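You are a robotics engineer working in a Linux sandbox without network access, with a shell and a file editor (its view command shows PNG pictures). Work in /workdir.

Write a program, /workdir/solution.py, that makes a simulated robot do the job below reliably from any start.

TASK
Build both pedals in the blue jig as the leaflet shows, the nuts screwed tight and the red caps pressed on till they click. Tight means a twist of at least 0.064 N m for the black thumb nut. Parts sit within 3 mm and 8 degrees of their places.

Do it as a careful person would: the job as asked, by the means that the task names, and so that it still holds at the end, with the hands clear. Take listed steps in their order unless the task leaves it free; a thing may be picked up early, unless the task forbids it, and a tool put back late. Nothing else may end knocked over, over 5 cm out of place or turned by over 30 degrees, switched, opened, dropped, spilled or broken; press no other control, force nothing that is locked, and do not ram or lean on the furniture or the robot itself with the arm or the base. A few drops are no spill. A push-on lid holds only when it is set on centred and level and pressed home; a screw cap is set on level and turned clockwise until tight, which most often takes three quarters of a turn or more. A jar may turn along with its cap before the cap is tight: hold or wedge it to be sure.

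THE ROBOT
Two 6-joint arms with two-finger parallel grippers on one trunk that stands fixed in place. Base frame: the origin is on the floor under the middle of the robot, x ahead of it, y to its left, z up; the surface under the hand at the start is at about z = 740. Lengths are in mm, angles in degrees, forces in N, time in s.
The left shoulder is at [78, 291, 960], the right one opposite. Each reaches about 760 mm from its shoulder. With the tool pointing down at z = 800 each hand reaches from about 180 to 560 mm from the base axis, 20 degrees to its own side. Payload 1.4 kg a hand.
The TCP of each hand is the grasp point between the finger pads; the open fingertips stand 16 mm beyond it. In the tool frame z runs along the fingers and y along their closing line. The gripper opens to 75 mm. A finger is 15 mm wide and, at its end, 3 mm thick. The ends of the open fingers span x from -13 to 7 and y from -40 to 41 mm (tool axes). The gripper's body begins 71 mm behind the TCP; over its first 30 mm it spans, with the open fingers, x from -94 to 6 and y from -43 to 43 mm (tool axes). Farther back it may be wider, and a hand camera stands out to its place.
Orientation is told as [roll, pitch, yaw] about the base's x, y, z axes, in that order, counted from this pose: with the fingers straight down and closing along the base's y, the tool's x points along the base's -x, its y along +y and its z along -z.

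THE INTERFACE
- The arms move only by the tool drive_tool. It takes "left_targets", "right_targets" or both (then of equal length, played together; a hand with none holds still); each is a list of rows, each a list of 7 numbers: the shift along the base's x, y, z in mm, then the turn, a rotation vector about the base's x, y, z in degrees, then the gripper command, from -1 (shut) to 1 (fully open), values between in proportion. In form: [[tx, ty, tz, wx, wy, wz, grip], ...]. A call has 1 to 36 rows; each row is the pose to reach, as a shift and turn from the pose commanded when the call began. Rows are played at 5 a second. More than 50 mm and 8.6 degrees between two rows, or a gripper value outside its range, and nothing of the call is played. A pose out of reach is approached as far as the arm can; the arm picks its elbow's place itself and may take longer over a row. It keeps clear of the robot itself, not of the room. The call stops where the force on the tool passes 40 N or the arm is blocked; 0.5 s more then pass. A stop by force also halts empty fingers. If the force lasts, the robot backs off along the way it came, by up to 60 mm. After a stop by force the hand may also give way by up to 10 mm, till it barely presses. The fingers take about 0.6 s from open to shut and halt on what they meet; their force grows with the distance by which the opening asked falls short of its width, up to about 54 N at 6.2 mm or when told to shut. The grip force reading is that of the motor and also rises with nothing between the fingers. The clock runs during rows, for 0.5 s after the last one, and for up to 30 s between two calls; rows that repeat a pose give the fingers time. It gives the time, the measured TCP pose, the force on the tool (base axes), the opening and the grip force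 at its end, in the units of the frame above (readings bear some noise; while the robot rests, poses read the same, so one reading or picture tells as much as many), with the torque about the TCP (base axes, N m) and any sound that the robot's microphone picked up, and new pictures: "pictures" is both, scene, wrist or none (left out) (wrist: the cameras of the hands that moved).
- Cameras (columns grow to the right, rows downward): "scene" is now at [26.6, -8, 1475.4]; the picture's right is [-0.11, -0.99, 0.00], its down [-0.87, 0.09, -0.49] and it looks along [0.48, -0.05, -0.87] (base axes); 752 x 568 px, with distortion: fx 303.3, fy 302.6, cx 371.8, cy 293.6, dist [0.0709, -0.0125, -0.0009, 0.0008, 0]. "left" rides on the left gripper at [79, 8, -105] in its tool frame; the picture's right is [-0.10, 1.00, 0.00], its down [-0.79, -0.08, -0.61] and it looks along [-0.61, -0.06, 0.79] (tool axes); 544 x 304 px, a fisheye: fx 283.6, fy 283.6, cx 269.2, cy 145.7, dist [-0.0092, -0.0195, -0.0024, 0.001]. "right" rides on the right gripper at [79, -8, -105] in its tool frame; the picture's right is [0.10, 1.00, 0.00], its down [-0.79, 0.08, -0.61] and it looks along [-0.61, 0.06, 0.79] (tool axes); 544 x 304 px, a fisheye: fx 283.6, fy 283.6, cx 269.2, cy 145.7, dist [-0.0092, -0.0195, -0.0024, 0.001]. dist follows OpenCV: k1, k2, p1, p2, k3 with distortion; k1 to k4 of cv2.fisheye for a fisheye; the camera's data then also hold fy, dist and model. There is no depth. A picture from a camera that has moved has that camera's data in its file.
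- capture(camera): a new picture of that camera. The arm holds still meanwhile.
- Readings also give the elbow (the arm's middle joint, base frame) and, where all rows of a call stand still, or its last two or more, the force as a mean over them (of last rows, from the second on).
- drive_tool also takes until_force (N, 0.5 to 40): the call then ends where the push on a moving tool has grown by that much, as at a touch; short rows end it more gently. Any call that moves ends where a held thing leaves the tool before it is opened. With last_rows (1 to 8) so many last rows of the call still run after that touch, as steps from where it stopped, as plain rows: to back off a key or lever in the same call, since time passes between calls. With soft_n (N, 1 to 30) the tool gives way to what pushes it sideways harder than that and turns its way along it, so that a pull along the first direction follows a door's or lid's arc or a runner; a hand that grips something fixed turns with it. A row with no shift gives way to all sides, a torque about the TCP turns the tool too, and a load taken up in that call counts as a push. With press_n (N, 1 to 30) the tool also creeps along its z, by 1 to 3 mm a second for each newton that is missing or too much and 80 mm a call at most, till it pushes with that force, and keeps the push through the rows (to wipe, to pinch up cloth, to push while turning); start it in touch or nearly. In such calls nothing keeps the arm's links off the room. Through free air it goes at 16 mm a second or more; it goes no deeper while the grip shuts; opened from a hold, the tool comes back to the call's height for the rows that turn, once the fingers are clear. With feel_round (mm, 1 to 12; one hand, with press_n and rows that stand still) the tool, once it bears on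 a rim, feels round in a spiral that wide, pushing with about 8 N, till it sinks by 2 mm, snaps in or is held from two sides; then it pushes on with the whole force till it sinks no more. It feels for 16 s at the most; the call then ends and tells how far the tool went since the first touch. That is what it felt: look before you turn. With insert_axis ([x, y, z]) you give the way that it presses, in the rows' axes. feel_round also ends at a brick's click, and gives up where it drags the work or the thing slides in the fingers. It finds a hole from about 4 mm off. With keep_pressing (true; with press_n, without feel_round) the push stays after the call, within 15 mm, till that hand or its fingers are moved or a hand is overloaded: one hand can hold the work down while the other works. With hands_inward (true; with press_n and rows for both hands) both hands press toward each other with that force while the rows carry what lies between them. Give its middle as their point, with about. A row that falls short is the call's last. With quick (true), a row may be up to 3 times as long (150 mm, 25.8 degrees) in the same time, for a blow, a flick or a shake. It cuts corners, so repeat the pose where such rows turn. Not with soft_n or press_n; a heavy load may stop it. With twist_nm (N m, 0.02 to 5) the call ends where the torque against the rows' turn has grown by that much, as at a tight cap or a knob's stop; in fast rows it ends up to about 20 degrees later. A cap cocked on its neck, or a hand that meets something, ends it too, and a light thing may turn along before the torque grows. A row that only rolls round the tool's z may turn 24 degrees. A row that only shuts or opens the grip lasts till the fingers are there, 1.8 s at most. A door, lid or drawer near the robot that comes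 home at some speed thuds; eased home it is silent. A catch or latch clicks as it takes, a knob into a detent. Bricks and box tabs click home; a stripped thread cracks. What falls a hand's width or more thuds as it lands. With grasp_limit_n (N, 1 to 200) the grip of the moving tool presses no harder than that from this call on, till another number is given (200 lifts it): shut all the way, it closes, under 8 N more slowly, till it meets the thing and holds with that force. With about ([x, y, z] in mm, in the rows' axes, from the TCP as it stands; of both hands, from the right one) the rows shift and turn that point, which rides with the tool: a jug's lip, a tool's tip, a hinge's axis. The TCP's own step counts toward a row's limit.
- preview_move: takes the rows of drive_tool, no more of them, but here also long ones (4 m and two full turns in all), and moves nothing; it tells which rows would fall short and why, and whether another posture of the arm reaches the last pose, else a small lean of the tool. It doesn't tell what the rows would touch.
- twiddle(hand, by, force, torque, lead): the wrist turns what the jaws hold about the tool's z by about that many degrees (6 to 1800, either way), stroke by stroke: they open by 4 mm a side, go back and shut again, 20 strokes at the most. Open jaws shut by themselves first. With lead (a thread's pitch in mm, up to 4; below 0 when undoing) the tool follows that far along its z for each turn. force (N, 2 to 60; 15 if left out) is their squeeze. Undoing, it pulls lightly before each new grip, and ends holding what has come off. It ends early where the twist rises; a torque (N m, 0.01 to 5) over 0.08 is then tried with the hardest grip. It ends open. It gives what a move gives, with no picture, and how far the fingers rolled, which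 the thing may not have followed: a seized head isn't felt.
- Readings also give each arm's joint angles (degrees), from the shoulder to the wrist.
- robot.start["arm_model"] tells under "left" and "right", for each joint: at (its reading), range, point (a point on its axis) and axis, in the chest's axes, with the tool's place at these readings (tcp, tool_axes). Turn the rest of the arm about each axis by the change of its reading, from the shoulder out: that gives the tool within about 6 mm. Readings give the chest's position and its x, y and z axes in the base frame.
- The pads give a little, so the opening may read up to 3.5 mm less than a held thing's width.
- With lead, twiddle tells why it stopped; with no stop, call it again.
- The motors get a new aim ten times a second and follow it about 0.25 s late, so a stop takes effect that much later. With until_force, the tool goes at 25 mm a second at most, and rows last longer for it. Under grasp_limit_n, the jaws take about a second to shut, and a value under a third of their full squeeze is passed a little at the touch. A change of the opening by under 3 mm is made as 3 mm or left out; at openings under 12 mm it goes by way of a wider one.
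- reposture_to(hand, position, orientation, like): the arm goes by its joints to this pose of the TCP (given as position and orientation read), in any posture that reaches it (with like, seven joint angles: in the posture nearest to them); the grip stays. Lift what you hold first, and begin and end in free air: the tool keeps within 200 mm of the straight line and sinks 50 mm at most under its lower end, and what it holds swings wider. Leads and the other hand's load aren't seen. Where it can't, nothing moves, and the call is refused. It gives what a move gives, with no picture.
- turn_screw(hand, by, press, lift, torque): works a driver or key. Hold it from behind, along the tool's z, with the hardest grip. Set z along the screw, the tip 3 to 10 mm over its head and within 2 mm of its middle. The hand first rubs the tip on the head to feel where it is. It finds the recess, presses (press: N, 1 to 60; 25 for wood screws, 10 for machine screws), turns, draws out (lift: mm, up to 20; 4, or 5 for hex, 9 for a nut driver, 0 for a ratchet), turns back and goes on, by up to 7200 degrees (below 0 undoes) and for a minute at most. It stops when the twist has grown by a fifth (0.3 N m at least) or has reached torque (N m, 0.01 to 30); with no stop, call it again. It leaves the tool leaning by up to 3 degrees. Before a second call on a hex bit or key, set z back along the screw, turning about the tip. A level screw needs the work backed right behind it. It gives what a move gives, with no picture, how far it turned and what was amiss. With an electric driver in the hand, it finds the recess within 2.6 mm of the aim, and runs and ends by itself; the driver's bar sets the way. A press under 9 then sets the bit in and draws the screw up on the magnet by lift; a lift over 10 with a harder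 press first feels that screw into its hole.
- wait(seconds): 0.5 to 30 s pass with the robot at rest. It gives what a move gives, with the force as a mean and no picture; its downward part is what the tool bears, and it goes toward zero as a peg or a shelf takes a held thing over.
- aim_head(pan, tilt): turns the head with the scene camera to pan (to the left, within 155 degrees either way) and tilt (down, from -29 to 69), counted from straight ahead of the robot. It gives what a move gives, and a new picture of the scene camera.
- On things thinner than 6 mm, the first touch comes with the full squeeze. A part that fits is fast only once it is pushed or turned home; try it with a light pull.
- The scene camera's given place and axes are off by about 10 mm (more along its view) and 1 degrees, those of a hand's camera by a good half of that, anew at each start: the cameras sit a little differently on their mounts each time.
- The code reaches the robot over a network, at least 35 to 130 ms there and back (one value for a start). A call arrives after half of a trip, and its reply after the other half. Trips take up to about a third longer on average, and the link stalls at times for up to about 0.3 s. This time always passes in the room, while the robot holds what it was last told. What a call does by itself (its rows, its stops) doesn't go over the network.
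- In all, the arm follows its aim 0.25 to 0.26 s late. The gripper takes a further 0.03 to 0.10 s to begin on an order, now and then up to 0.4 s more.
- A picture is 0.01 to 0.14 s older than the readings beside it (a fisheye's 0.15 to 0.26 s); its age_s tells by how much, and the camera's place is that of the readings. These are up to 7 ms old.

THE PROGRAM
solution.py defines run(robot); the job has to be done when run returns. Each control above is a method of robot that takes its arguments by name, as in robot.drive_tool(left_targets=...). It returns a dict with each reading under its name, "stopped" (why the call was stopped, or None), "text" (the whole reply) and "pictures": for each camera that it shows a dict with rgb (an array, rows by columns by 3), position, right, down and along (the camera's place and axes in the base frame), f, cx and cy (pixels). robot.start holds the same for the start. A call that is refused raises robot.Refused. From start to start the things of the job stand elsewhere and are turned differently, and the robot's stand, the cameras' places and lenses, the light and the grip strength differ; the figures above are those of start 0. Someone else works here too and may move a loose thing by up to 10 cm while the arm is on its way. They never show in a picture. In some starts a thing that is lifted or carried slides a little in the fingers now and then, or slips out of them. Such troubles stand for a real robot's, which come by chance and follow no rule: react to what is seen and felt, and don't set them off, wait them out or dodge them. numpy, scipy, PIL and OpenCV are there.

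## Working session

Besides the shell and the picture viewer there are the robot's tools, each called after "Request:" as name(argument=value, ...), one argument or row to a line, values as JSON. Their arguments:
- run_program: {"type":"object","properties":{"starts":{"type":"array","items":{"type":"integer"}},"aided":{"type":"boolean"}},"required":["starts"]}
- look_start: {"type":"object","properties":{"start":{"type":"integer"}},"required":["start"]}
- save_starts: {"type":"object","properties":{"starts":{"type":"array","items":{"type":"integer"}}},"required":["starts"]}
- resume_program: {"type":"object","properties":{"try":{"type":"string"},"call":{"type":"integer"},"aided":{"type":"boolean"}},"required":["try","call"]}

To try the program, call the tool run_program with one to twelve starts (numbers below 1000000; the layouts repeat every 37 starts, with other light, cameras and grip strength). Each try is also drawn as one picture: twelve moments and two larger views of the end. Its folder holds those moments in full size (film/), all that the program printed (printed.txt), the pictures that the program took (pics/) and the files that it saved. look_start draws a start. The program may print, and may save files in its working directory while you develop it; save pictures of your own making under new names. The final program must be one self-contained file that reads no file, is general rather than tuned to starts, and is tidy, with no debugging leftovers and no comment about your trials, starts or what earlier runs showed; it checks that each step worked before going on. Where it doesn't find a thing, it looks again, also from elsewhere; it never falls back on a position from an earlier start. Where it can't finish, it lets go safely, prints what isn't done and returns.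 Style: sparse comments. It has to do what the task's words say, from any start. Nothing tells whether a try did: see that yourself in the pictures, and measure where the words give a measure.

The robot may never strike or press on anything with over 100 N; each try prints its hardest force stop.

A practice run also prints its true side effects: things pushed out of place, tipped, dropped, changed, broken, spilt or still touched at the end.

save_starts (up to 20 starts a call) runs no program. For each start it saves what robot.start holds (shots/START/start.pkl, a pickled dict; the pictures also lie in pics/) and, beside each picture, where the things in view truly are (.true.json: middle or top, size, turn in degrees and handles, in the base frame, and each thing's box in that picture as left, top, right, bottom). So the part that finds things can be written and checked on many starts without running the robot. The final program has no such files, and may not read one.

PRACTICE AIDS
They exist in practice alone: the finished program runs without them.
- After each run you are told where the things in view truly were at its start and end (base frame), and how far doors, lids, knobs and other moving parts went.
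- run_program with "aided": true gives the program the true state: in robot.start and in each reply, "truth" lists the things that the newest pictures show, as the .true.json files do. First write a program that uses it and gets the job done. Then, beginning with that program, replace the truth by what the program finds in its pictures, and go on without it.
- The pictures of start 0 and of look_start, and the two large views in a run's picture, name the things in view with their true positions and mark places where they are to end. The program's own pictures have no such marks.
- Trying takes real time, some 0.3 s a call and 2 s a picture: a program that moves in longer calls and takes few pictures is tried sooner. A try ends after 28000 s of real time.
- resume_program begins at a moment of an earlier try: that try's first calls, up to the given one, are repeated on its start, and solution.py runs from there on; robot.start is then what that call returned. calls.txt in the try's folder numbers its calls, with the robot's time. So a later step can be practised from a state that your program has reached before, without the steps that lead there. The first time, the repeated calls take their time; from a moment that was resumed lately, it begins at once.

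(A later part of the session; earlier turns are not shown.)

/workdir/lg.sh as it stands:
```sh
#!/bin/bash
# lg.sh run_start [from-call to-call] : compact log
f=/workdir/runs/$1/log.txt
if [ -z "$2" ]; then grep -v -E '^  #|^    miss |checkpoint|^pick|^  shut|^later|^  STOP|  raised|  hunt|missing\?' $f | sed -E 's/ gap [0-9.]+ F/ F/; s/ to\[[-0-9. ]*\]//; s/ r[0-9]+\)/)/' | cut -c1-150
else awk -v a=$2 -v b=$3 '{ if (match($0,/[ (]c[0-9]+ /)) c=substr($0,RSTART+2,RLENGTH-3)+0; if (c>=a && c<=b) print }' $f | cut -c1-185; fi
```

```bash
cd /workdir && ./lg.sh 031_start247 | grep -v -E "edge|lowered|work in|stroke|in seat|  down" | head -120 | cut -c1-165
```

```text
base [437.8 32.7 752.0] 0.6
    again
    again
    again
  inspect body [259.0 186.0 -2.0] -> [232.0 185.4 -8.6] [0.2 -0.1 1.0] merit 0.64 (0.48 0.53 0.08) lead 0.50
    again
  inspect body [249.0 -162.0 -2.0] -> [229.5 -170.6 1.7] [1.0 0.1 -0.0] merit 0.50 (0.54 0.58 0.19) lead 0.14
  inspect cap [235.0 -44.0 -2.0] -> [240.8 -45.0 -12.2] [-0.0 0.0 1.0] merit 1.18 (0.98 0.73 0.12) lead 0.48
  inspect cap [257.0 406.0 -2.0] -> [270.1 403.3 2.3] [-0.7 0.7 -0.0] merit 0.54 (0.28 0.67 0.07) lead 0.12
  inspect cap [319.0 294.0 -2.0] -> [322.8 269.4 -5.6] [-0.2 -0.2 0.9] merit 0.05 (0.03 0.53 0.15) lead 0.05
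  inspect cap [227.0 86.0 -2.0] -> [244.6 80.2 -2.3] [-0.9 -0.1 0.5] merit -0.03 (0.44 0.46 0.33) lead 0.26
  inspect cap [-13.0 -380.0 -2.0] -> [-0.5 -441.0 -6.7] [-0.7 0.6 0.3] merit 0.54 (0.15 0.72 0.02) lead 0.02
  inspect cap [-10.4 -432.1 -2.0] -> [-12.3 -437.9 2.1] [-0.4 0.7 0.6] merit 0.56 (0.23 0.61 0.02) lead 0.10
  inspect cap [43.0 -386.0 -2.0] -> [68.8 -432.4 0.2] [-1.0 0.1 0.1] merit 0.44 (0.09 0.72 0.04) lead 0.02
  inspect cap [54.8 -430.8 1.3] -> [95.9 -424.1 4.7] [-1.0 0.0 -0.3] merit 0.33 (0.02 0.61 0.03) lead 0.01
  inspect cap [82.3 -424.0 0.8] -> [109.0 -421.4 -5.9] [-0.5 -0.8 0.2] merit 0.33 (0.03 0.57 0.02) lead 0.03
  inspect cap [159.0 350.0 -2.0] -> [144.3 332.2 -1.1] [0.6 0.8 0.1] merit -0.61 (0.00 -0.79 0.03) lead 0.17
  inspect cap [239.0 378.0 -2.0] -> [279.9 406.7 4.0] [-0.9 0.3 -0.2] merit 0.53 (0.22 0.68 0.05) lead 0.11
  inspect cap [117.0 -112.0 10.0] -> [81.1 -171.7 38.5] [-0.2 0.8 -0.5] merit -0.36 (0.02 -0.22 0.07) lead 0.28
  inspect cap [105.0 -198.0 10.0] -> [95.1 -206.7 12.7] [-0.5 -0.9 0.1] merit -0.35 (0.00 -0.19 0.11) lead 0.04
  inspect cap [289.0 286.0 -2.0] -> [332.8 266.8 10.4] [-0.9 0.1 -0.5] merit 0.15 (0.03 0.54 0.10) lead 0.04
  inspect cap [320.6 268.2 3.3] -> [341.3 270.8 -7.1] [-0.2 -0.1 1.0] merit 0.07 (0.06 0.56 0.16) lead 0.13
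  inspect cap [338.0 269.7 6.6] -> [366.5 296.9 5.1] [0.0 -1.0 0.0] merit 0.17 (0.08 0.55 0.12) lead 0.05
  inspect cap [137.0 -358.0 -2.0] -> [94.4 -414.7 -31.0] [-0.2 0.1 1.0] merit 0.45 (0.00 0.75 0.00) lead 0.08
  inspect cap [91.5 -412.9 -17.3] -> [137.4 -407.8 4.2] [0.1 -0.9 0.4] merit 0.37 (0.08 0.77 0.09) lead 0.04
  inspect cap [138.9 -420.9 9.2] -> [163.2 -414.3 12.0] [-0.8 -0.5 -0.3] merit 0.46 (0.14 0.70 0.05) lead 0.06
  inspect cap [299.0 212.0 -2.0] -> [344.3 192.8 18.7] [-0.9 0.1 -0.4] merit 0.27 (0.08 0.54 0.07) lead 0.00
  inspect cap [331.3 193.7 13.1] -> [391.7 191.2 10.8] [-0.8 -0.3 -0.5] merit 0.13 (0.03 0.57 0.12) lead 0.03
  inspect cap [380.2 186.9 3.9] -> [404.5 173.8 6.6] [-0.1 1.0 -0.2] merit 0.27 (0.13 0.56 0.10) lead 0.15
  inspect cap [381.0 272.0 -2.0] -> [367.5 239.2 -8.8] [-0.2 -0.2 1.0] merit 0.28 (0.23 0.54 0.14) lead 0.01
    again
  inspect cap [364.5 236.3 4.7] -> [383.5 212.5 -0.0] [-0.4 0.9 -0.0] merit 0.13 (0.08 0.42 0.10) lead 0.07
  inspect cap [377.2 225.2 -0.5] -> [377.9 200.5 2.2] [-0.3 0.9 0.0] merit 0.10 (0.09 0.44 0.13) lead 0.24
  inspect cap [285.0 402.0 -2.0] -> [294.1 395.8 0.9] [-0.1 1.0 0.1] merit 0.66 (0.35 0.69 0.05) lead 0.05
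    again
  inspect cap [293.1 409.8 2.2] -> [295.2 395.3 -0.5] [-0.1 1.0 0.1] merit 0.65 (0.36 0.66 0.05) lead 0.06
  inspect cap [293.7 409.2 1.5] -> [310.7 411.2 10.7] [-1.0 -0.2 -0.2] merit 0.62 (0.32 0.67 0.05) lead 0.14
route cap r(15,50)(0,50) g[0.0 20.0] d0 > r(0,35)(30,35) g[0.0 15.0] d3 to[149.8 -64.0] 16.5 to wait (c119 t299)
set down cap [50.0 0.0 0.0] [0.0 0.0 1.0] (c129 t345)
  inspect cap [51.0 1.1 10.0] -> [50.2 1.3 0.2] [-0.0 0.0 1.0] merit 1.13 (0.92 0.84 0.15) lead 0.53
route cap r(0,35)(30,35) g[0.0 15.0] d3 2.7 to wait (c141 t365)
route cap  inf to wait (c141 t365)
TROUBLE there is no way to carry the cap (c141 t365)
  inspect cap [297.3 407.8 -2.0] -> [341.8 424.9 0.0] [-0.5 -0.9 0.1] merit 0.59 (0.26 0.66 0.03) lead 0.01
  inspect cap [335.0 412.6 1.8] -> [339.1 430.2 0.8] [-0.4 -0.9 0.1] merit 0.59 (0.26 0.68 0.04) lead 0.02
  inspect cap [333.5 417.3 2.3] -> [339.1 430.4 0.6] [-0.4 -0.9 0.1] merit 0.59 (0.27 0.68 0.04) lead 0.06
  inspect cap [385.0 136.0 -2.0] -> [384.8 142.0 -13.0] [-0.2 -0.0 1.0] merit 0.43 (0.10 0.64 0.03) lead 0.06
  inspect cap [381.6 141.3 0.8] -> [381.7 135.3 -7.6] [-0.0 0.2 1.0] merit 0.49 (0.10 0.71 0.02) lead 0.06
  inspect cap [381.3 137.7 6.3] -> [385.7 136.0 -9.8] [0.0 0.2 1.0] merit 0.45 (0.08 0.70 0.03) lead 0.01
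  inspect cap [343.0 404.0 -2.0] -> [337.5 432.4 -0.0] [-0.4 -0.9 0.2] merit 0.65 (0.34 0.66 0.04) lead 0.12
route cap  inf to wait (c158 t423)
TROUBLE there is no way to carry the cap (c158 t423)
  inspect cap [331.2 420.0 -2.0] -> [338.6 432.1 1.3] [-0.3 -1.0 0.1] merit 0.63 (0.31 0.67 0.04) lead 0.09
  inspect cap [335.0 418.5 2.3] -> [315.5 402.1 8.0] [-0.3 0.9 0.1] merit 0.61 (0.31 0.73 0.07) lead 0.06
  inspect cap [310.8 415.4 9.8] -> [308.9 410.6 -5.3] [-0.2 -0.1 1.0] merit 0.55 (0.26 0.68 0.06) lead 0.08
  inspect cap [233.0 76.0 -2.0] -> [233.0 95.6 5.3] [0.2 -1.0 -0.2] merit -0.30 (0.36 0.22 0.40) lead 0.03
  inspect cap [383.0 306.0 -2.0] -> [364.9 292.0 2.1] [-0.8 -0.6 0.2] merit 0.07 (0.05 0.51 0.14) lead 0.00
  inspect cap [353.6 284.1 5.3] -> [336.4 239.5 23.2] [0.3 -0.2 -0.9] merit 0.24 (0.11 0.61 0.12) lead 0.10
  inspect cap [340.5 237.3 9.8] -> [305.8 219.4 1.0] [-0.3 1.0 -0.0] merit 0.42 (0.10 0.72 0.05) lead 0.10
  inspect cap [257.0 406.0 -2.0] -> [257.5 397.1 3.7] [0.2 1.0 0.0] merit 0.43 (0.21 0.68 0.09) lead 0.02
  inspect cap [260.0 411.0 3.8] -> [272.7 405.6 0.5] [-0.9 0.4 0.1] merit 0.49 (0.22 0.68 0.07) lead 0.19
  inspect cap [319.0 294.0 -2.0] -> [320.3 268.5 -9.1] [-0.2 -0.2 1.0] merit 0.10 (0.07 0.57 0.16) lead 0.33
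  inspect cap [317.4 265.7 4.5] -> [329.2 269.4 -3.0] [-0.2 -0.1 1.0] merit 0.13 (0.07 0.61 0.15) lead 0.19
  inspect cap [326.1 268.2 10.7] -> [317.8 267.8 -9.0] [-0.2 -0.2 1.0] merit 0.11 (0.04 0.58 0.14) lead 0.04
  inspect cap [-11.0 -388.0 -2.0] -> [-1.0 -434.4 -3.8] [-0.7 0.6 0.4] merit 0.67 (0.25 0.77 0.02) lead 0.15
  inspect cap [133.0 -310.0 10.0] -> [102.4 -283.8 14.1] [0.2 0.8 -0.6] merit -0.65 (0.00 -0.09 0.06) lead 0.14
  inspect cap [163.0 352.0 -2.0] -> [139.9 328.3 -1.5] [0.8 0.7 0.1] merit -0.66 (0.05 -0.81 0.03) lead 0.21
  inspect cap [237.0 378.0 -2.0] -> [278.0 407.9 4.8] [-1.0 0.2 -0.2] merit 0.62 (0.31 0.67 0.05) lead 0.10
route cap  inf to wait (c204 t545)
TROUBLE there is no way to carry the cap (c204 t545)
  inspect cap [264.4 411.3 -2.0] -> [269.7 403.0 3.1] [-0.8 0.6 -0.0] merit 0.51 (0.21 0.71 0.07) lead 0.09
  inspect cap [258.4 411.6 2.5] -> [269.6 403.7 4.2] [-0.9 0.4 -0.0] merit 0.50 (0.22 0.69 0.07) lead 0.12
  inspect cap [335.0 408.0 -2.0] -> [299.7 413.6 -1.4] [0.0 -0.1 1.0] merit 0.51 (0.24 0.63 0.05) lead 0.00
  inspect cap [299.9 412.8 12.7] -> [309.6 411.6 13.8] [-0.9 -0.3 -0.4] merit 0.48 (0.20 0.62 0.05) lead 0.02
    again
  inspect cap [297.1 407.2 8.7] -> [310.7 410.8 12.9] [-0.9 -0.2 -0.3] merit 0.51 (0.23 0.62 0.05) lead 0.05
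  inspect cap [297.0 302.0 -2.0] -> [319.8 265.1 -1.6] [-0.1 1.0 0.1] merit 0.00 (0.04 0.52 0.09) lead 0.00
  inspect cap [33.0 -326.0 -2.0] -> [-7.1 -406.3 4.2] [-0.4 0.9 0.0] merit -0.16 (0.01 -0.21 0.02) lead 0.01
  inspect cap [233.0 80.0 -2.0] -> [246.1 78.7 -3.6] [-0.9 -0.1 0.5] merit -0.12 (0.45 0.45 0.32) lead 0.11
  inspect cap [319.0 294.0 -2.0] -> [319.5 270.2 -7.5] [-0.2 -0.2 1.0] merit 0.06 (0.03 0.58 0.16) lead 0.08
  inspect cap [316.9 267.4 6.1] -> [326.7 267.0 18.6] [-0.9 -0.1 -0.4] merit 0.18 (0.07 0.63 0.13) lead 0.03
  inspect cap [313.9 265.9 12.7] -> [325.8 271.3 -1.9] [-0.2 -0.1 1.0] merit 0.13 (0.05 0.59 0.14) lead 0.01
  inspect cap [-11.0 -390.0 -2.0] -> [1.2 -432.0 -5.6] [-0.8 0.4 0.4] merit 0.67 (0.26 0.76 0.02) lead 0.16
  inspect cap [135.0 -314.0 -2.0] -> [108.8 -267.1 8.7] [-0.3 -0.9 0.1] merit -0.92 (0.00 -0.53 0.17) lead 0.01
  inspect cap [157.0 346.0 -2.0] -> [136.9 335.8 -2.4] [0.9 0.4 0.2] merit -0.74 (0.00 -0.79 0.02) lead 0.10
  inspect cap [237.0 378.0 -2.0] -> [282.9 407.3 1.8] [-1.0 0.2 -0.2] merit 0.57 (0.29 0.63 0.05) lead 0.07
  inspect cap [269.4 410.2 -0.9] -> [281.2 410.8 10.3] [-1.0 -0.2 -0.2] merit 0.56 (0.28 0.65 0.05) lead 0.11
  inspect cap [115.0 -114.0 10.0] -> [92.7 -156.3 40.3] [-0.8 -0.3 -0.5] merit -0.27 (0.02 -0.16 0.06) lead 0.02
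  inspect cap [105.0 -196.0 10.0] -> [94.5 -208.4 14.5] [-0.5 -0.9 0.1] merit -0.44 (0.00 -0.17 0.08) lead 0.03
  inspect cap [-7.0 -364.0 -2.0] -> [0.6 -434.1 -10.8] [-0.5 0.8 0.3] merit 0.72 (0.26 0.82 0.01) lead 0.04
  inspect cap [-6.2 -422.3 -7.1] -> [-9.8 -419.7 7.2] [-0.8 -0.6 0.2] merit 0.60 (0.22 0.67 0.01) lead 0.08
  inspect cap [-20.9 -428.0 9.7] -> [-10.0 -418.4 5.8] [-0.7 -0.7 0.1] merit 0.47 (0.14 0.63 0.02) lead 0.04
  inspect cap [339.0 122.0 -2.0] -> [376.5 135.0 4.9] [-0.9 0.5 0.0] merit 0.61 (0.20 0.76 0.03) lead 0.15
  inspect cap [13.0 -340.0 -2.0] -> [-32.2 -367.9 -19.8] [-0.3 -0.3 0.9] merit -1.30 (0.00 -1.50 0.00) lead 2.15
  inspect cap [135.0 -342.0 -2.0] -> [78.6 -377.4 -22.2] [-0.2 0.1 1.0] merit 0.40 (0.00 0.66 0.00) lead 0.03
  inspect cap [75.8 -376.4 -8.4] -> [82.6 -407.7 15.7] [-0.9 -0.3 -0.2] merit 0.37 (0.19 0.58 0.08) lead 0.14
  inspect cap [69.4 -411.6 12.4] -> [120.6 -417.3 5.0] [-0.9 -0.3 -0.3] merit 0.35 (0.15 0.53 0.06) lead 0.07
  inspect cap [387.0 284.0 -2.0] -> [378.0 228.6 3.5] [-0.3 0.9 0.1] merit 0.41 (0.30 0.39 0.06) lead 0.14
  inspect cap [373.8 242.0 5.4] -> [367.8 217.8 -0.1] [-0.1 0.9 0.4] merit 0.11 (0.12 0.47 0.14) lead 0.05
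  inspect cap [366.9 230.8 5.4] -> [373.0 222.5 -11.7] [-0.1 -0.0 1.0] merit 0.12 (0.08 0.49 0.13) lead 0.02
  inspect cap [291.0 242.0 -2.0] -> [306.2 220.0 4.6] [-0.3 0.9 -0.1] merit 0.40 (0.14 0.62 0.06) lead 0.47
  inspect cap [301.4 233.3 3.1] -> [303.5 239.5 -0.6] [0.2 -1.0 0.0] merit 0.23 (0.12 0.65 0.12) lead 0.11
  inspect cap [306.6 225.7 -0.1] -> [307.2 216.8 0.1] [-0.1 1.0 -0.1] merit 0.30 (0.16 0.66 0.07) lead 0.05
  inspect cap [295.0 382.0 -2.0] -> [295.1 406.7 7.9] [-1.0 -0.2 -0.2] merit 0.53 (0.23 0.67 0.05) lead 0.01
  inspect cap [281.4 404.1 5.5] -> [290.7 406.9 8.8] [-0.9 -0.1 -0.3] merit 0.54 (0.22 0.67 0.04) lead 0.03
  inspect cap [277.4 405.6 4.3] -> [318.1 408.0 -8.6] [0.2 -0.0 1.0] merit 0.68 (0.36 0.67 0.04) lead 0.31
route spindle r(20,35)(20,35) g[0.0 60.0] d0 1.8  (c317 t822)
route spindle l(20,30)(-40,30) g[0.0 60.0] d0 1.1  (c340 t860)
route seal l(45,35)(-30,35) g[0.0 2.0] d8 3.8  (c363 t900)
route seal r(45,35)(30,35) g[0.0 2.0] d8 4.0  (c383 t934)
route large bearing r(45,35)(30,35) g[0.0 3.5] d8 2.7  (c404 t973)
route large bearing l(45,30)(-15,30) g[0.0 3.5] d8 2.0  (c424 t1007)
route body l(1,41)(-60,50) g[0.0 71.0] d0 4.5  (c453 t1051)
route body  inf  (c479 t1100)
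in the way cap [50.2 1.3 0.2]
route cap l(0,15)(30,15) g[0.0 15.0] d0 > r(45,40)(45,40) g[0.0 15.0] d3 to[149.8 -64.0] 5.8 to wait (c479 t1100)
set down cap [55.0 125.0 0.0] [0.0 0.0 1.0] (c488 t1118)
  inspect cap [54.5 124.9 10.0] -> [55.0 125.3 -0.2] [-0.0 0.0 1.0] merit 1.37 (0.95 0.88 0.06) lead 0.59
route cap r(45,40)(45,40) g[0.0 15.0] d3 2.8 to wait (c500 t1139)
route body r(4,45)(60,45) g[0.0 30.0] d0 > l(-120,40)(-150,-50) g[-36.6 41.0] d0 to[55.0 -70.0] > r(90,45)(60,45) g[0.0 71.0] d0 to[149.8 -64.0] 25.9 
```

```bash
cd /workdir && ./lg.sh 031_start247 | grep -v -E "edge|lowered|work in|stroke|in seat|  down|again" | sed -n '113,200p' | cut -c1-165 | grep -v -E "inspect cap.*merit (-|0\.[0-4])"; grep -m3 "hunt cap" runs/031_start247/log.txt; ./lg.sh 031_start254 | grep -B12 -A8 "TROUBLE" | cut -c1-160
```

```text
route body r(4,45)(60,45) g[0.0 30.0] d0 > l(-120,40)(-150,-50) g[-36.6 41.0] d0 to[55.0 -70.0] > r(90,45)(60,45) g[0.0 71.0] d0 to[149.8 -64.0] 25.9 
set down body [30.0 -34.6 12.9] [0.5 0.9 0.0] (c512 t1164)
  inspect body [49.5 0.3 10.0] -> [31.5 -32.4 13.4] [0.5 0.9 -0.0] merit 0.51 (0.47 0.54 0.14) lead 0.27
route body l(-120,50)(-150,-40) g[-36.6 24.0] d0 > r(90,45)(60,45) g[0.0 71.0] d0 to[149.8 -64.0] 15.8  (c526 t1199)
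set down body [55.0 -70.0 0.0] [0.0 0.0 1.0] (c536 t1221)
  inspect body [55.3 -70.3 10.0] -> [55.9 -70.2 0.1] [0.0 -0.0 1.0] merit 0.42 (0.46 0.19 0.08) lead 0.52
  inspect body [55.9 -70.3 37.8] -> [56.0 -70.2 0.2] [0.0 -0.0 1.0] merit 0.40 (0.50 0.16 0.10) lead 0.61
  inspect body [56.0 -70.3 37.8] -> [56.2 -70.3 0.2] [-0.0 -0.0 1.0] merit 0.44 (0.57 0.06 0.08) lead 0.61
route body r(90,45)(60,45) g[0.0 71.0] d0 4.7  (c554 t1275)
route small bearing r(15,35)(30,35) g[0.0 3.0] d12 3.3  (c577 t1322)
route small bearing l(15,30)(-15,30) g[0.0 3.0] d13 2.4  (c596 t1352)
push small bearing left (-15,30) h 4.9 (c614 t1385)
  press 6 [-1.9 0.8 0.2][0.3 0.4 0.0] F[-2.7 1.8 0.8] lag[2.9 -1.4 3.0] False
route bush l(0,30)(-30,30) g[0.0 4.0] d6 2.4  (c623 t1397)
route bush r(15,35)(30,35) g[0.0 4.0] d6 3.2  (c641 t1426)
route nut r(15,35)(30,35) g[0.0 5.5] d3 2.6  (c659 t1457)
tighten right (0,50) 80 -24 (c681 t1488)
route nut l(15,30)(-30,30) g[0.0 5.5] d3 1.9  (c794 t1791)
tighten left (0,50) 40 -80 (c819 t1829)
route cap  inf  (c917 t2107)
TROUBLE there is no way to carry the cap (c917 t2107)
  inspect cap [320.4 407.5 -2.0] -> [294.3 392.5 3.6] [-0.3 0.9 -0.3] merit 0.50 (0.23 0.66 0.06) lead 0.03
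  inspect cap [290.3 405.5 -0.2] -> [310.1 408.7 -6.7] [-0.1 -0.0 1.0] merit 0.54 (0.25 0.68 0.06) lead 0.05
  inspect cap [235.0 80.0 -2.0] -> [221.7 80.6 0.1] [1.0 -0.0 0.0] merit 0.62 (0.69 0.40 0.15) lead 0.34
route cap  inf  (c931 t2145)
TROUBLE there is no way to carry the cap (c931 t2145)
  inspect cap [235.8 80.1 -2.0] -> [221.4 81.4 0.6] [1.0 -0.1 -0.0] merit 1.02 (0.72 0.73 0.07) lead 0.42
route cap  inf  (c935 t2173)
TROUBLE there is no way to carry the cap (c935 t2173)
  inspect cap [235.5 80.5 -2.0] -> [221.4 81.4 0.4] [1.0 -0.1 -0.0] merit 1.03 (0.76 0.73 0.08) lead 0.48
route cap l(-3,33)(-120,35) g[0.0 7.0] d0 > l(-120,-35)(0,55) g[0.0 15.0] d0 to[50.0 0.0] > l(0,30)(-30,30) g[0.0 15.0] d3 to[149.8 64.0] 45.6  (c939 
  floor [0.7 0.5 -0.4][0.4 0.0 0.3] F[-5.2 0.8 1.7] lag[0.7 0.3 2.1]
set down cap [61.8 81.7 13.0] [-0.5 -0.9 0.0] (c948 t2237)
  inspect cap [54.4 70.3 10.0] -> [61.5 82.7 12.5] [-0.5 -0.9 -0.0] merit 1.27 (0.88 0.92 0.08) lead 0.38
route cap l(-120,-35)(0,55) g[0.0 15.0] d0 > l(0,30)(-30,30) g[0.0 15.0] d3 to[149.8 64.0] 10.9  (c960 t2260)
set down cap [50.0 0.0 0.0] [0.0 0.0 1.0] (c968 t2279)
  inspect cap [51.1 -0.3 10.0] -> [50.5 0.4 0.1] [-0.0 0.0 1.0] merit 1.38 (0.93 0.89 0.04) lead 0.64
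route cap l(0,30)(-30,30) g[0.0 15.0] d3 1.8  (c980 t2303)
push cap left (-30,35) h -0.5 (c1000 t2335)
  press 6 [5.7 -1.6 0.5][-0.5 -1.4 -0.1] F[2.6 0.0 8.1] lag[10.6 -4.0 9.6] False
  press 10 [3.4 -1.6 -0.1][-0.5 -1.0 0.0] F[-2.3 1.2 7.8] lag[15.7 -6.6 14.8] False
  press 14 [2.9 -1.7 -1.2][-0.1 -0.7 0.0] F[1.3 0.2 11.0] lag[21.0 -9.2 19.4] False
  TEXT c1010 heard: snap
  press 18 [2.4 -1.5 -3.5][0.0 -0.4 -0.1] F[-2.6 2.1 13.2] lag[26.3 -10.8 22.9] True
route cap r(45,40)(45,40) g[0.0 15.0] d3 2.8  (c1014 t2355)
push cap right (45,40) h -0.2 (c1047 t2406)
  press 6 [3.1 3.0 1.4][1.1 -1.0 0.3] F[5.4 2.7 7.4] lag[8.8 4.6 11.3] False
  press 10 [2.3 1.1 -0.5][0.3 -0.5 0.2] F[-7.0 -1.7 6.1] lag[12.8 8.2 15.9] False
  press 14 [5.1 1.8 -1.5][0.4 -1.5 0.7] F[5.5 2.9 8.2] lag[20.7 11.5 21.4] False
  press 18 [3.4 2.4 -5.0][0.6 -0.5 0.3] F[4.9 0.9 10.9] lag[26.2 14.6 24.3] False
  press 22 [2.9 1.8 -9.7][0.2 -0.4 0.6] F[6.7 3.4 7.8] lag[31.5 17.5 26.1] False
  press 26 [3.3 1.7 -12.8][-0.1 -0.4 0.5] F[0.7 1.6 8.7] lag[37.3 20.7 29.5] False
TROUBLE the cap did not reach its seat (c1061 t2433)
push cap right (30,35) h -0.4 (c1061 t2433)
  press 6 [4.2 2.3 0.9][0.6 -1.2 -0.0] F[-3.9 -3.1 4.1] lag[8.8 5.4 10.4] False
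  press 10 [3.1 2.4 -0.3][0.5 -0.7 0.1] F[-0.1 -0.6 7.8] lag[13.8 8.6 15.3] False
  press 14 [3.3 2.6 -1.4][0.5 -0.6 0.2] F[-1.1 -0.6 9.9] lag[20.1 10.6 20.2] False
  press 18 [3.7 2.5 -3.2][0.3 -0.5 0.3] F[-2.5 -0.5 12.5] lag[26.0 13.9 24.4] False
  TEXT c1072 heard: snap
  press 22 [2.6 2.4 -4.8][0.5 -0.7 0.3] F[-2.8 -1.1 15.1] lag[31.1 16.6 28.9] True
route reflector r(0,35)(0,35) g[0.0 53.0] d10 3.0  (c1076 t2456)
route reflector r(0,45)(0,45) g[0.0 53.0] d10 4.7  (c1095 t2482)
route reflector l(0,35)(0,35) g[0.0 53.0] d10 3.5  (c1116 t2512)
route reflector l(0,30)(0,30) g[0.0 53.0] d10 2.0  (c1141 t2552)
END [] (c1162 t2586)
  hunt cap [('0.41', '[235.0 -44.0]'), ('0.39', '[233.0 80.0]'), ('0.26', '[257.0 406.0]')]
  hunt cap [('0.26', '[257.0 406.0]'), ('0.18', '[319.0 294.0]'), ('0.16', '[227.0 86.0]')]
  hunt cap [('0.37', '[237.0 80.0]'), ('0.35', '[-13.0 -380.0]'), ('0.33', '[43.0 -386.0]')]
base [428.4 -131.4 752.0] -0.2
    again
    again
    again
  inspect body [247.0 286.0 -2.0] -> [215.7 273.0 0.3] [-0.0 0.0 1.0] merit 0.80 (0.62 0.45 0.04) lead 0.59
  inspect body [203.0 -270.0 10.0] -> [166.8 -253.7 0.0] [0.0 -0.0 1.0] merit 0.54 (0.55 0.18 0.06) lead 0.53
  inspect cap [-61.0 -172.0 -2.0] -> [-46.6 -175.1 0.4] [-1.0 0.0 -0.0] merit 1.18 (0.73 0.93 0.06) lead 0.31
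  inspect cap [231.0 128.0 -2.0] -> [243.9 139.0 -2.2] [-0.6 -0.7 0.4] merit 0.50 (0.62 0.51 0.16) lead 0.11
route cap  inf to wait (c35 t85)
TROUBLE there is no way to carry the cap (c35 t85)
  inspect cap [235.5 129.2 -2.0] -> [232.6 126.5 -12.0] [0.1 0.0 1.0] merit 0.96 (0.97 0.43 0.14) lead 0.50
route spindle r(10,20)(10,20) g[0.0 60.0] d0 0.3  (c39 t123)
  edge 16 at 9.9 [-0.3 -0.0] F[-9.5 -1.8 -1.0] lag[-0.4 0.2 -0.2]
  edge 11 at 5.3 [-0.6 -0.1] F[1.1 1.0 -0.1] lag[-0.7 0.3 0.3]
  edge 5 at 0.2 [-0.3 -0.1] F[4.0 0.3 2.6] lag[-0.4 0.4 1.5]
  lowered [0.1 -0.1 -0.1] F[-3.9 -1.1 1.8] lag[-0.1 0.4 1.4]
  in seat spindle [0.0 0.0 0.8] 0.95 98 True
route spindle l(30,45)(-30,45) g[0.0 60.0] d0 3.8  (c58 t163)
```

```bash
cd /workdir && cat src/g_find.py
```

```text
ON_END, ON_BACK, ON_SIDE, INVERTED = np.eye(3), turn(Y, 90), turn(X, 90), turn(X, 180)
RESTS = {'body': (ON_END, ON_BACK, ON_SIDE, INVERTED), 'cap': (ON_END, ON_BACK, INVERTED), 'spindle': (ON_END, turn(Y, 93)),
         'reflector': (ON_END, ON_BACK, ON_SIDE), **{kind: (ON_END, ON_BACK) for kind in RINGS}}
SIGHTS = [(0, 0, 100), (0, 0, 150), (-70, 0, 110), (-90, 0, 170), (-30, 100, 110), (-30, -100, 110)]  # in the tool's frame
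LOOKS = {'spindle': (MIRROR, STEEL), 'seal': (GREEN,), 'large bearing': (STEEL, DARK), 'body': (ALLOY,),
         'small bearing': (STEEL, ROSE, PINK, RED), 'bush': (BRASS,), 'nut': (BLACK,), 'cap': (RED,), 'reflector': (AMBER,)}


def unlikeness(colour, stuffs):
    """Squared distance of tints from the shades that these stuffs take on."""
    misses = []
    for stuff in stuffs:
        lit, shaded = tint(COLOURS[stuff])
        hue = 0.055 + 0.09 * np.linalg.norm(lit[1:]) ** 1.5
        tolerance = np.array([0.4, hue, 1.2 * hue])
        offset, way = (colour - shaded) / tolerance, (lit - shaded) / tolerance
        share = np.clip(offset @ way / (way @ way + 1e-6), -0.2, 1.2)
        misses.append(((offset - share[..., None] * way) ** 2).sum(-1))
    return np.min(misses, 0)


def within(points, margin=0.0):
    return ((points[..., :2] > AREA[0] - margin) & (points[..., :2] < AREA[1] + margin)).all(-1)


def floor_at(point):
    if abs(point[0] - JIG_X) < 32 and abs(point[1]) < 125:
        return JIG_TOP
    return 0.0 if BOARD_X[0] < point[0] < BOARD_X[1] and BOARD_Y[0] < point[1] < BOARD_Y[1] else -THICKNESS


def apart(a, b):
    """The gap between two things; below 0, how deep the first reaches into the second."""
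    points = where(b).local(where(a) @ a.skin)
    return min(solid.distance(points).min() for solid in b.solids)


def evidence(view, known, kind):
    """For each pixel: does it show a thing of this kind (1) or not (-1)? Where something known may hide one, 0."""
    uv = np.stack(np.meshgrid(*(np.arange(0.5, n, 2) for n in view.size)), -1)
    ground = view.at_height(uv, -THICKNESS)
    near = view.inside(uv) & within(ground, 110) & (ground[..., 0] > AREA[0, 0] + 3)
    stuff = np.full(near.shape, FINGER)
    stuff[near] = trace(view, known + view.riders, view.rays(uv[near]))[2]
    twins = unlikeness(tint(COLOURS), LOOKS[kind]).min(1) < 10
    twins[[OTHER, WOOD, MAT]], twins[FINGER] = False, True
    hidden, doubtful = (cv2.resize(cv2.dilate(mask.astype(np.uint8), np.ones((grow, grow))), view.rgb.shape[1::-1]) > 0
                        for mask, grow in ((~np.isin(stuff, (OTHER, WOOD, MAT, BLUE)), 1), (twins[stuff], 3)))
    colour = tint(cv2.GaussianBlur(view.image, (0, 0), 0.6)) - view.cast
    votes = np.tanh((np.minimum(unlikeness(colour, (WOOD, MAT)), 14) - unlikeness(colour, LOOKS[kind])) / 5)
    return np.where(doubtful, 0, np.where(hidden, np.maximum(votes, 0), votes)).astype(np.float32)


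class Silhouette:
    """A kind of part as convex pieces, to be matched with the evidence of some views."""

    def __init__(self, kind, views, votes):
        pieces, a = [], np.radians(np.arange(0, 360, 30))
        for solid in SHAPES[kind]:
            if isinstance(solid, Block):
                pieces.append(solid.corners)
            else:
                pieces += [np.vstack([np.c_[r * np.cos(a), r * np.sin(a), z + 0 * a] for r, z in solid.profile[k:k + 2]])
                           for k in np.flatnonzero(solid.z1 > solid.z0)]
        self.points, self.cuts = np.vstack(pieces), np.cumsum([len(piece) for piece in pieces])[:-1]
        self.middle = (self.points.min(0) + self.points.max(0)) / 2
        self.radius = np.linalg.norm(self.points - self.middle, axis=1).max()
        self.kind, self.views, self.votes = kind, views, votes

    def resting(self, place, R, floor):
        offsets = (self.points - self.middle) @ R.T
        return Pose(np.r_[place[:2], floor - offsets[:, 2].min()] - R @ self.middle, R)

    def draw(self, view, pose):
        """A patch that adds up the evidence inside the outline, less that just around it; and its corner in the picture."""
        uv = view.project(pose @ self.points)
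        corner = np.floor(uv.min(0)).astype(int) - 5
        mask = np.zeros(np.minimum(np.ceil(uv.max(0)).astype(int) - corner + 6, 500)[::-1], np.uint8)
        for piece in np.split(np.round((uv - corner) * 16).astype(np.int32), self.cuts):
            cv2.fillConvexPoly(mask, cv2.convexHull(piece), 1, 8, 4)
        return mask, corner

    def scale(self, view, pose):
        return (np.linalg.norm(pose @ self.middle - view.camera.p) / view.f[0] / self.radius) ** 2 * (1 if view.fisheye else 0.4)

    def score(self, pose):
        total = 0.0
        for view, votes in zip(self.views, self.votes):
            mask, corner = self.draw(view, pose)
            total += float((patch(votes, corner, mask.shape[::-1]) * mask).sum()) * self.scale(view, pose)
        return total

    def merit(self, known, thing):
        """How well the thing's edges, outline and shading agree with the views; less if it reaches into other things."""
        inside, outside, area, misses = 0.0, 0.0, 1.0, [np.zeros(1)]
        for view, votes in zip(self.views, self.votes):
            mask, corner = self.draw(view, thing.pose)
            seen = patch(votes, corner, mask.shape[::-1])
            inside += (seen * mask).sum()
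            outside += (np.maximum(seen, 0) * (cv2.dilate(mask, np.ones((9, 9))) - cv2.dilate(mask, np.ones((3, 3))))).sum()
            area += (np.abs(seen) * mask).sum()
            uv = np.argwhere(cv2.erode(mask, np.ones((3, 3))))[::3, ::-1] + corner
            uv = uv[view.inside(uv)]
            _, colour, _, owner = trace(view, [thing] + known + view.riders, view.rays(uv))
            miss = (tint(sample(view.image, uv)) - tint(colour))[owner == 0, 0]
            misses += [miss - np.median(miss)] if len(miss) else []
        thing.found *= min(1, thing.shown / 25)
        sunk = np.clip(-2 - min(apart(thing, other) for other in known), 0, 6)
        thing.parts = thing.found, (inside - outside) / area, np.minimum(np.concatenate(misses) ** 2, 1).mean() #DEV
        return thing.found + 0.6 * (inside - outside) / area - 2 * np.minimum(np.concatenate(misses) ** 2, 1).mean() - 0.12 * sunk

    def guesses(self, place, reach):
        """For each way of resting, the best place nearby; best first."""
        steps = np.linspace(-reach, reach, 31)
        shifts = np.stack(np.meshgrid(steps, steps, [0.0]), -1).reshape(-1, 3)
        floors = {floor_at(place + self.radius * d) for d in (X, -X, Y, -Y)}
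        found = []
        for rest, floor in itertools.product(RESTS[self.kind], floors):
            upright = abs(rest[2, 2]) > 0.9
            for yaw in range(0, SYMMETRY.get(self.kind, 1) if upright else 360, 6 if self.kind == 'spindle' else 12):
                pose, total = self.resting(place, turn(Z, yaw) @ rest, floor), 0.0
                for view, votes in zip(self.views, self.votes):
                    mask, corner = self.draw(view, pose)
                    moves = view.project(pose @ self.middle + shifts) - view.project(pose @ self.middle)
                    wide = int(min(np.abs(moves).max(), 150)) + 2
                    sums = cv2.matchTemplate(patch(votes, corner - wide, np.add(mask.shape[::-1], 2 * wide)), mask.astype(np.float32), cv2.TM_CCORR)
                    total = total + sample(sums, moves + wide)[:, 0] * self.scale(view, pose)
                found.append((total.max(), pose.shifted(shifts[total.argmax()])))
        return sorted(found, key=lambda guess: -guess[0])

    def climb(self, pose):
        rng, score = np.random.default_rng(0), self.score(pose)
        for size in np.geomspace(1, 0.15, 260):
            step = rng.standard_normal(6) * (rng.random(6) < 0.5) * size * (2.5, 2.5, 2.5, 0.1, 0.1, 0.1)
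            other = pose.turned(rot(step[3:]), pose @ self.middle).shifted(step[:3])
            better = self.score(other)
            if better > score:
                pose, score = other, better
        return score, pose


def patch(image, corner, size):
    out = np.zeros(size[::-1], np.float32)
    low, high = np.maximum(corner, 0), np.minimum(np.add(corner, size), image.shape[::-1])
    if (high > low).all():
        out[low[1] - corner[1]:high[1] - corner[1], low[0] - corner[0]:high[0] - corner[0]] = image[low[1]:high[1], low[0]:high[0]]
    return out


def sightings(view, votes, kind):
    """Places where a view shows something of about the right colour and size; likeliest first."""
    shape = Silhouette(kind, [], [])
    height = min(shape.middle[2], 25) - 6
    ground = np.stack(np.meshgrid(*(np.arange(a - 80, b + 80, 2.0) for a, b in AREA.T), [height], indexing='ij'), -1)[:, :, 0]
    uv = view.project(ground)
    flat = np.maximum(sample(votes, uv)[..., 0], 0) * view.inside(uv)
    size = min(shape.radius, 40) / 2
    peaks = cv2.GaussianBlur(flat, (0, 0), 0.6 * size) - 1.3 * cv2.GaussianBlur(flat, (0, 0), 1.6 * size)
    tops = np.argwhere((peaks == cv2.dilate(peaks, np.ones((2 * int(size) + 3,) * 2))) & (peaks > 0.03) & within(ground))
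    return sorted(((float(peaks[i, j]), ground[i, j]) for i, j in tops), key=lambda top: -top[0])


def find_board(cell, picture):
    """The board's pose in the base frame, from the blue jig and then all edges; None where it does not show."""
    given = camera_pose(picture)
    view = View(picture, given)
    blue = cv2.morphologyEx((tint(view.image)[..., 1:] < (-0.25, -0.15)).all(2).astype(np.uint8), cv2.MORPH_CLOSE, np.ones((5, 5)))
    count, labels, stats, _ = cv2.connectedComponentsWithStats(blue)
    for k in 1 + np.argsort(-stats[1:, cv2.CC_STAT_AREA])[:4]:
        points = view.at_height(np.argwhere(labels == k)[:, ::-1], TABLE_HEIGHT + THICKNESS + JIG_TOP - 4)[:, :2]
        middle, sides, yaw = cv2.minAreaRect(points.astype(np.float32))
        if 170 < max(sides) < 300 and min(sides) < 130:
            base = Pose((*middle, TABLE_HEIGHT + THICKNESS), turn(Z, wrap(yaw + 90 * (sides[0] > sides[1]), 180))) @ Pose(-X * JIG_X)
            seen = View(picture, base.inv() @ given, cov=hinged(base.local(given.p) * -1 + X * JIG_X, (12, 12, 15), (1.5, 1.5, 2.5)))
            search(seen, [cell.board], seen)
            balance(seen, [cell.board])
            fit([seen], cell.scene(), [seen], reaches=(5, 3, 2, 2))
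            if cell.board.found > 0.45:
                R = turn(Z, (given @ seen.pose.inv()).yaw)
                return Pose((*(given.p - R @ seen.pose.p)[:2], TABLE_HEIGHT + THICKNESS), R), seen
    return None, None


def overview(cell):
    """A view from the head, with both hands out of the way."""
    for hand in cell.hands:
        cell.park(hand)
    for pan, tilt in ((0, 58), (-15, 50), (15, 66)):
        base, view = find_board(cell, cell.robot.aim_head(pan=pan, tilt=tilt)['pictures']['scene'])
        if view:
            view.riders = [cell.shelf] + [hand.body() for hand in cell.hands]
            return base, view
    raise Trouble('the board with the jig is not to be seen')


def vantage(cell, point, taken=(), hands=None):
    """A hand and a pose from which its camera sees the point and much of the board, and not as the views taken did."""
    R = np.array([attitude(heading, tilt) for heading in range(-120, 121, 15) for tilt in range(-20, 41, 10)])
    marks, options = np.array([solid.centre for solid in cell.board.solids if solid.radius < 100]), []
    for hand, sight in itertools.product(hands or cell.hands, SIGHTS):
        p = point - R @ sight
        eye = p + R @ hand.mount.p
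        local = (marks - eye[:, None]) @ (R @ hand.mount.R)
        shown = ((np.abs(local[..., :2]) < local[..., 2:] * (1.1, 0.45)).all(2) * 250 / np.linalg.norm(local, axis=2)).sum(1)
        cost = hand.reach(p, R)[1] + awkwardness(R) / 2 + 5 / (1 + shown / 3)
        cost += np.linalg.norm(eye - point, axis=1) / 60 + np.linalg.norm(p - hand.pose.p, axis=1) / 300 + hand.parked
        for view in taken:
            cost += 8 * np.exp(7 * (unit(eye - point) @ unit(view.camera.p - point) - 1))
        options += [(cost[k], hand, Pose(p[k], R[k])) for k in np.flatnonzero(np.isfinite(cost))]
    room, solid, best = Room(cell.obstacles()), Room(cell.scene()).points - point, (np.inf, None, None)
    for cost, hand, pose in sorted(options, key=lambda option: option[0]):
        if cost < best[0] and room.clearance(pose, hand.shape(FULL_GAP)) > 8:
            way = unit(pose @ hand.mount.p - point)
            hiding = (solid @ way > 15) & (np.linalg.norm(np.cross(solid, way), axis=1) < 14)
            best = min(best, (cost + min(hiding.sum() / 20, 4), hand, pose), key=lambda option: option[0])
    if best[1] is None:
        raise Trouble('no hand can look at that place')
    return best[1:]


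def glance(cell, point, taken=(), hands=None):
    hand, pose = vantage(cell, point, taken, hands)
    cell.travel(hand, pose, FULL_GAP)
    return cell.look(hand)


def candidates(known, kind, views, place):
    """Things of this kind, posed near the place, that could explain the views; each with its merit, the best first."""
    shape = Silhouette(kind, views, [evidence(view, known, kind) for view in views])
    poses, found = [], []
    for _, pose in shape.guesses(place, 30):
        if len(poses) < 7 and all(angle(pose.axis, other.axis) > 35 or kind in SYMMETRY and abs(pose.R[:, 1] @ other.R[:, 1]) < 0.8
                                  for other in poses):
            poses.append(pose)
    loose, resting = (2.5, 6), ((2.5, 2.5, 0.1), (0.3, 0.3, 6))
    for pose, play in [(shape.climb(pose)[1], loose) for pose in poses] + [(pose, resting) for pose in poses if kind in RINGS]:
        thing = Thing(kind, LIT[kind], pose, hinged(pose.R @ shape.middle, *play))
        fit(views, known + [thing], [thing], only=[thing], reaches=(5, 4, 3, 2))
        found.append((shape.merit(known, thing), thing))
    return sorted(found, key=lambda pair: -pair[0])


def inspect(cell, part, place, views=()):
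    """Looks at a place from several sides, and takes what lies there for the part if it fits."""
    views, place = [view for view in views if view.fisheye and view.good], np.r_[place[:2], floor_at(place) + 10]
    taken, best = list(views), None
    while len(taken) < 4:
        taken.append(glance(cell, place, taken))
        views += taken[-1:] * taken[-1].good
        if len(views) < 2:
            continue
        (merit, best), *others = candidates(cell.scene(), part.kind, views, place)
        either_way = part.kind in RINGS or part.kind == 'reflector'
        turned = [(m, angle(other.pose.axis, best.pose.axis)) for m, other in others]
        lead = merit - max([m for m, a in turned if 25 < a < (155 if either_way else 181)], default=-9)
        say('  inspect', part.kind, f1(place), '->', f1(best.pose.p), f1(best.pose.axis), 'merit %.2f (%.2f %.2f %.2f) lead %.2f' % (merit, *best.parts, lead)) #DEV
        if merit < 0.05 or merit > 0.45 and lead > 0.1:
            break
        place = best.pose @ best.skin.mean(0)
    if best is None or merit < 0.3 or best.found < 0.3:
        return False
    pose = best.pose
    if pose.axis[2] > 0.997 and part.kind not in SYMMETRY:
        pose = Pose(pose.p)
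    part.put(pose, hinged(pose.R @ best.skin.mean(0), 0.8, 1.5))
    part.trusted, part.traced, part.misses, part.rise = True, True, 0, 24
    return True


def hunt(cell, part, view=None):
    """Finds a part: where it was last, then from the head, then all over the bench."""
    part.trusted, tried = False, []

    def views():
        if part.traced:
            last = part.pose @ part.skin.mean(0)
            yield glance(cell, np.r_[np.clip(last[:2], *AREA), floor_at(last) + 10]), [last]
        yield view or overview(cell)[1], []
        for x, y in itertools.product((60, 240, -60), (-90, 90, -280, 280)):
            with contextlib.suppress(Trouble):
                yield glance(cell, np.array([x, y, 0.0])), []

    for seen, places in views():
        sighted = sightings(seen, evidence(seen, cell.scene(), part.kind), part.kind)[:3]
        say('  hunt', part.kind, [('%.2f' % s, f1(p[:2])) for s, p in sighted]) #DEV
        for place in places + [place for _, place in sighted]:
            if all(np.linalg.norm((place - other)[:2]) > 22 for other in tried):
                tried.append(place)
                with contextlib.suppress(Trouble):
                    if inspect(cell, part, place, [seen]):
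                        return
    raise Trouble('a %s is not to be found' % part.kind)
```

```bash
cd /workdir; ls; wc -l src/*.py; cat mk.sh
```

```text
__pycache__
bak
dev
e1.py
e2.py
e3.py
e4.py
lg.sh
mk.sh
mont.py
o1.txt
o2.txt
off
pics
runs
shots
solution.py
src
start0
sv.py
t1.py
t10.py
t11.py
t12.py
t13.py
t14.py
t15.py
t16.py
t17.py
t18.py
t19.py
t2.py
t20.py
t21.py
t22.py
t23.py
t24.py
t25.py
t26.py
t27.py
t28.py
t29.py
t3.py
t30.py
t31.py
t32.py
t33.py
t34.py
t35.py
t36.py
t37.py
t38.py
t4.py
t40.py
t41.py
t42.py
t43.py
t44.py
t45.py
t46.py
t47.py
t48.py
t49.py
t5.py
t50.py
t51.py
t52.py
t53.py
t54.py
t55.py
t56.py
t6.py
t7.py
t8.py
t9.py
tab.py
tab2.py
v.py
   243 src/a_geometry.py
   136 src/b_model.py
   385 src/c_vision.py
   265 src/d_arm.py
   272 src/e_plan.py
   120 src/f_cell.py
   294 src/g_find.py
   223 src/h_work.py
   368 src/i_steps.py
    47 src/z_run.py
  2353 total
#!/bin/bash
# mk.sh [dev|final] [main file] [state file]
cd /workdir
if [ "$1" = final ]; then cat src/[a-z]_*.py | grep -v '#DEV' > solution.py
else cat src/[a-y]_*.py dev/hooks.py ${2:-src/z_run.py} > solution.py
 if [ -n "$3" ]; then python3 -c "import zlib,base64,sys; print('STATE=%r'%base64.b64encode(zlib.compress(open('$3','rb').read())))" >> solution.py; else echo "STATE=None" >> solution.py; fi
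fi
python3 -m py_compile solution.py && wc -l solution.py
```

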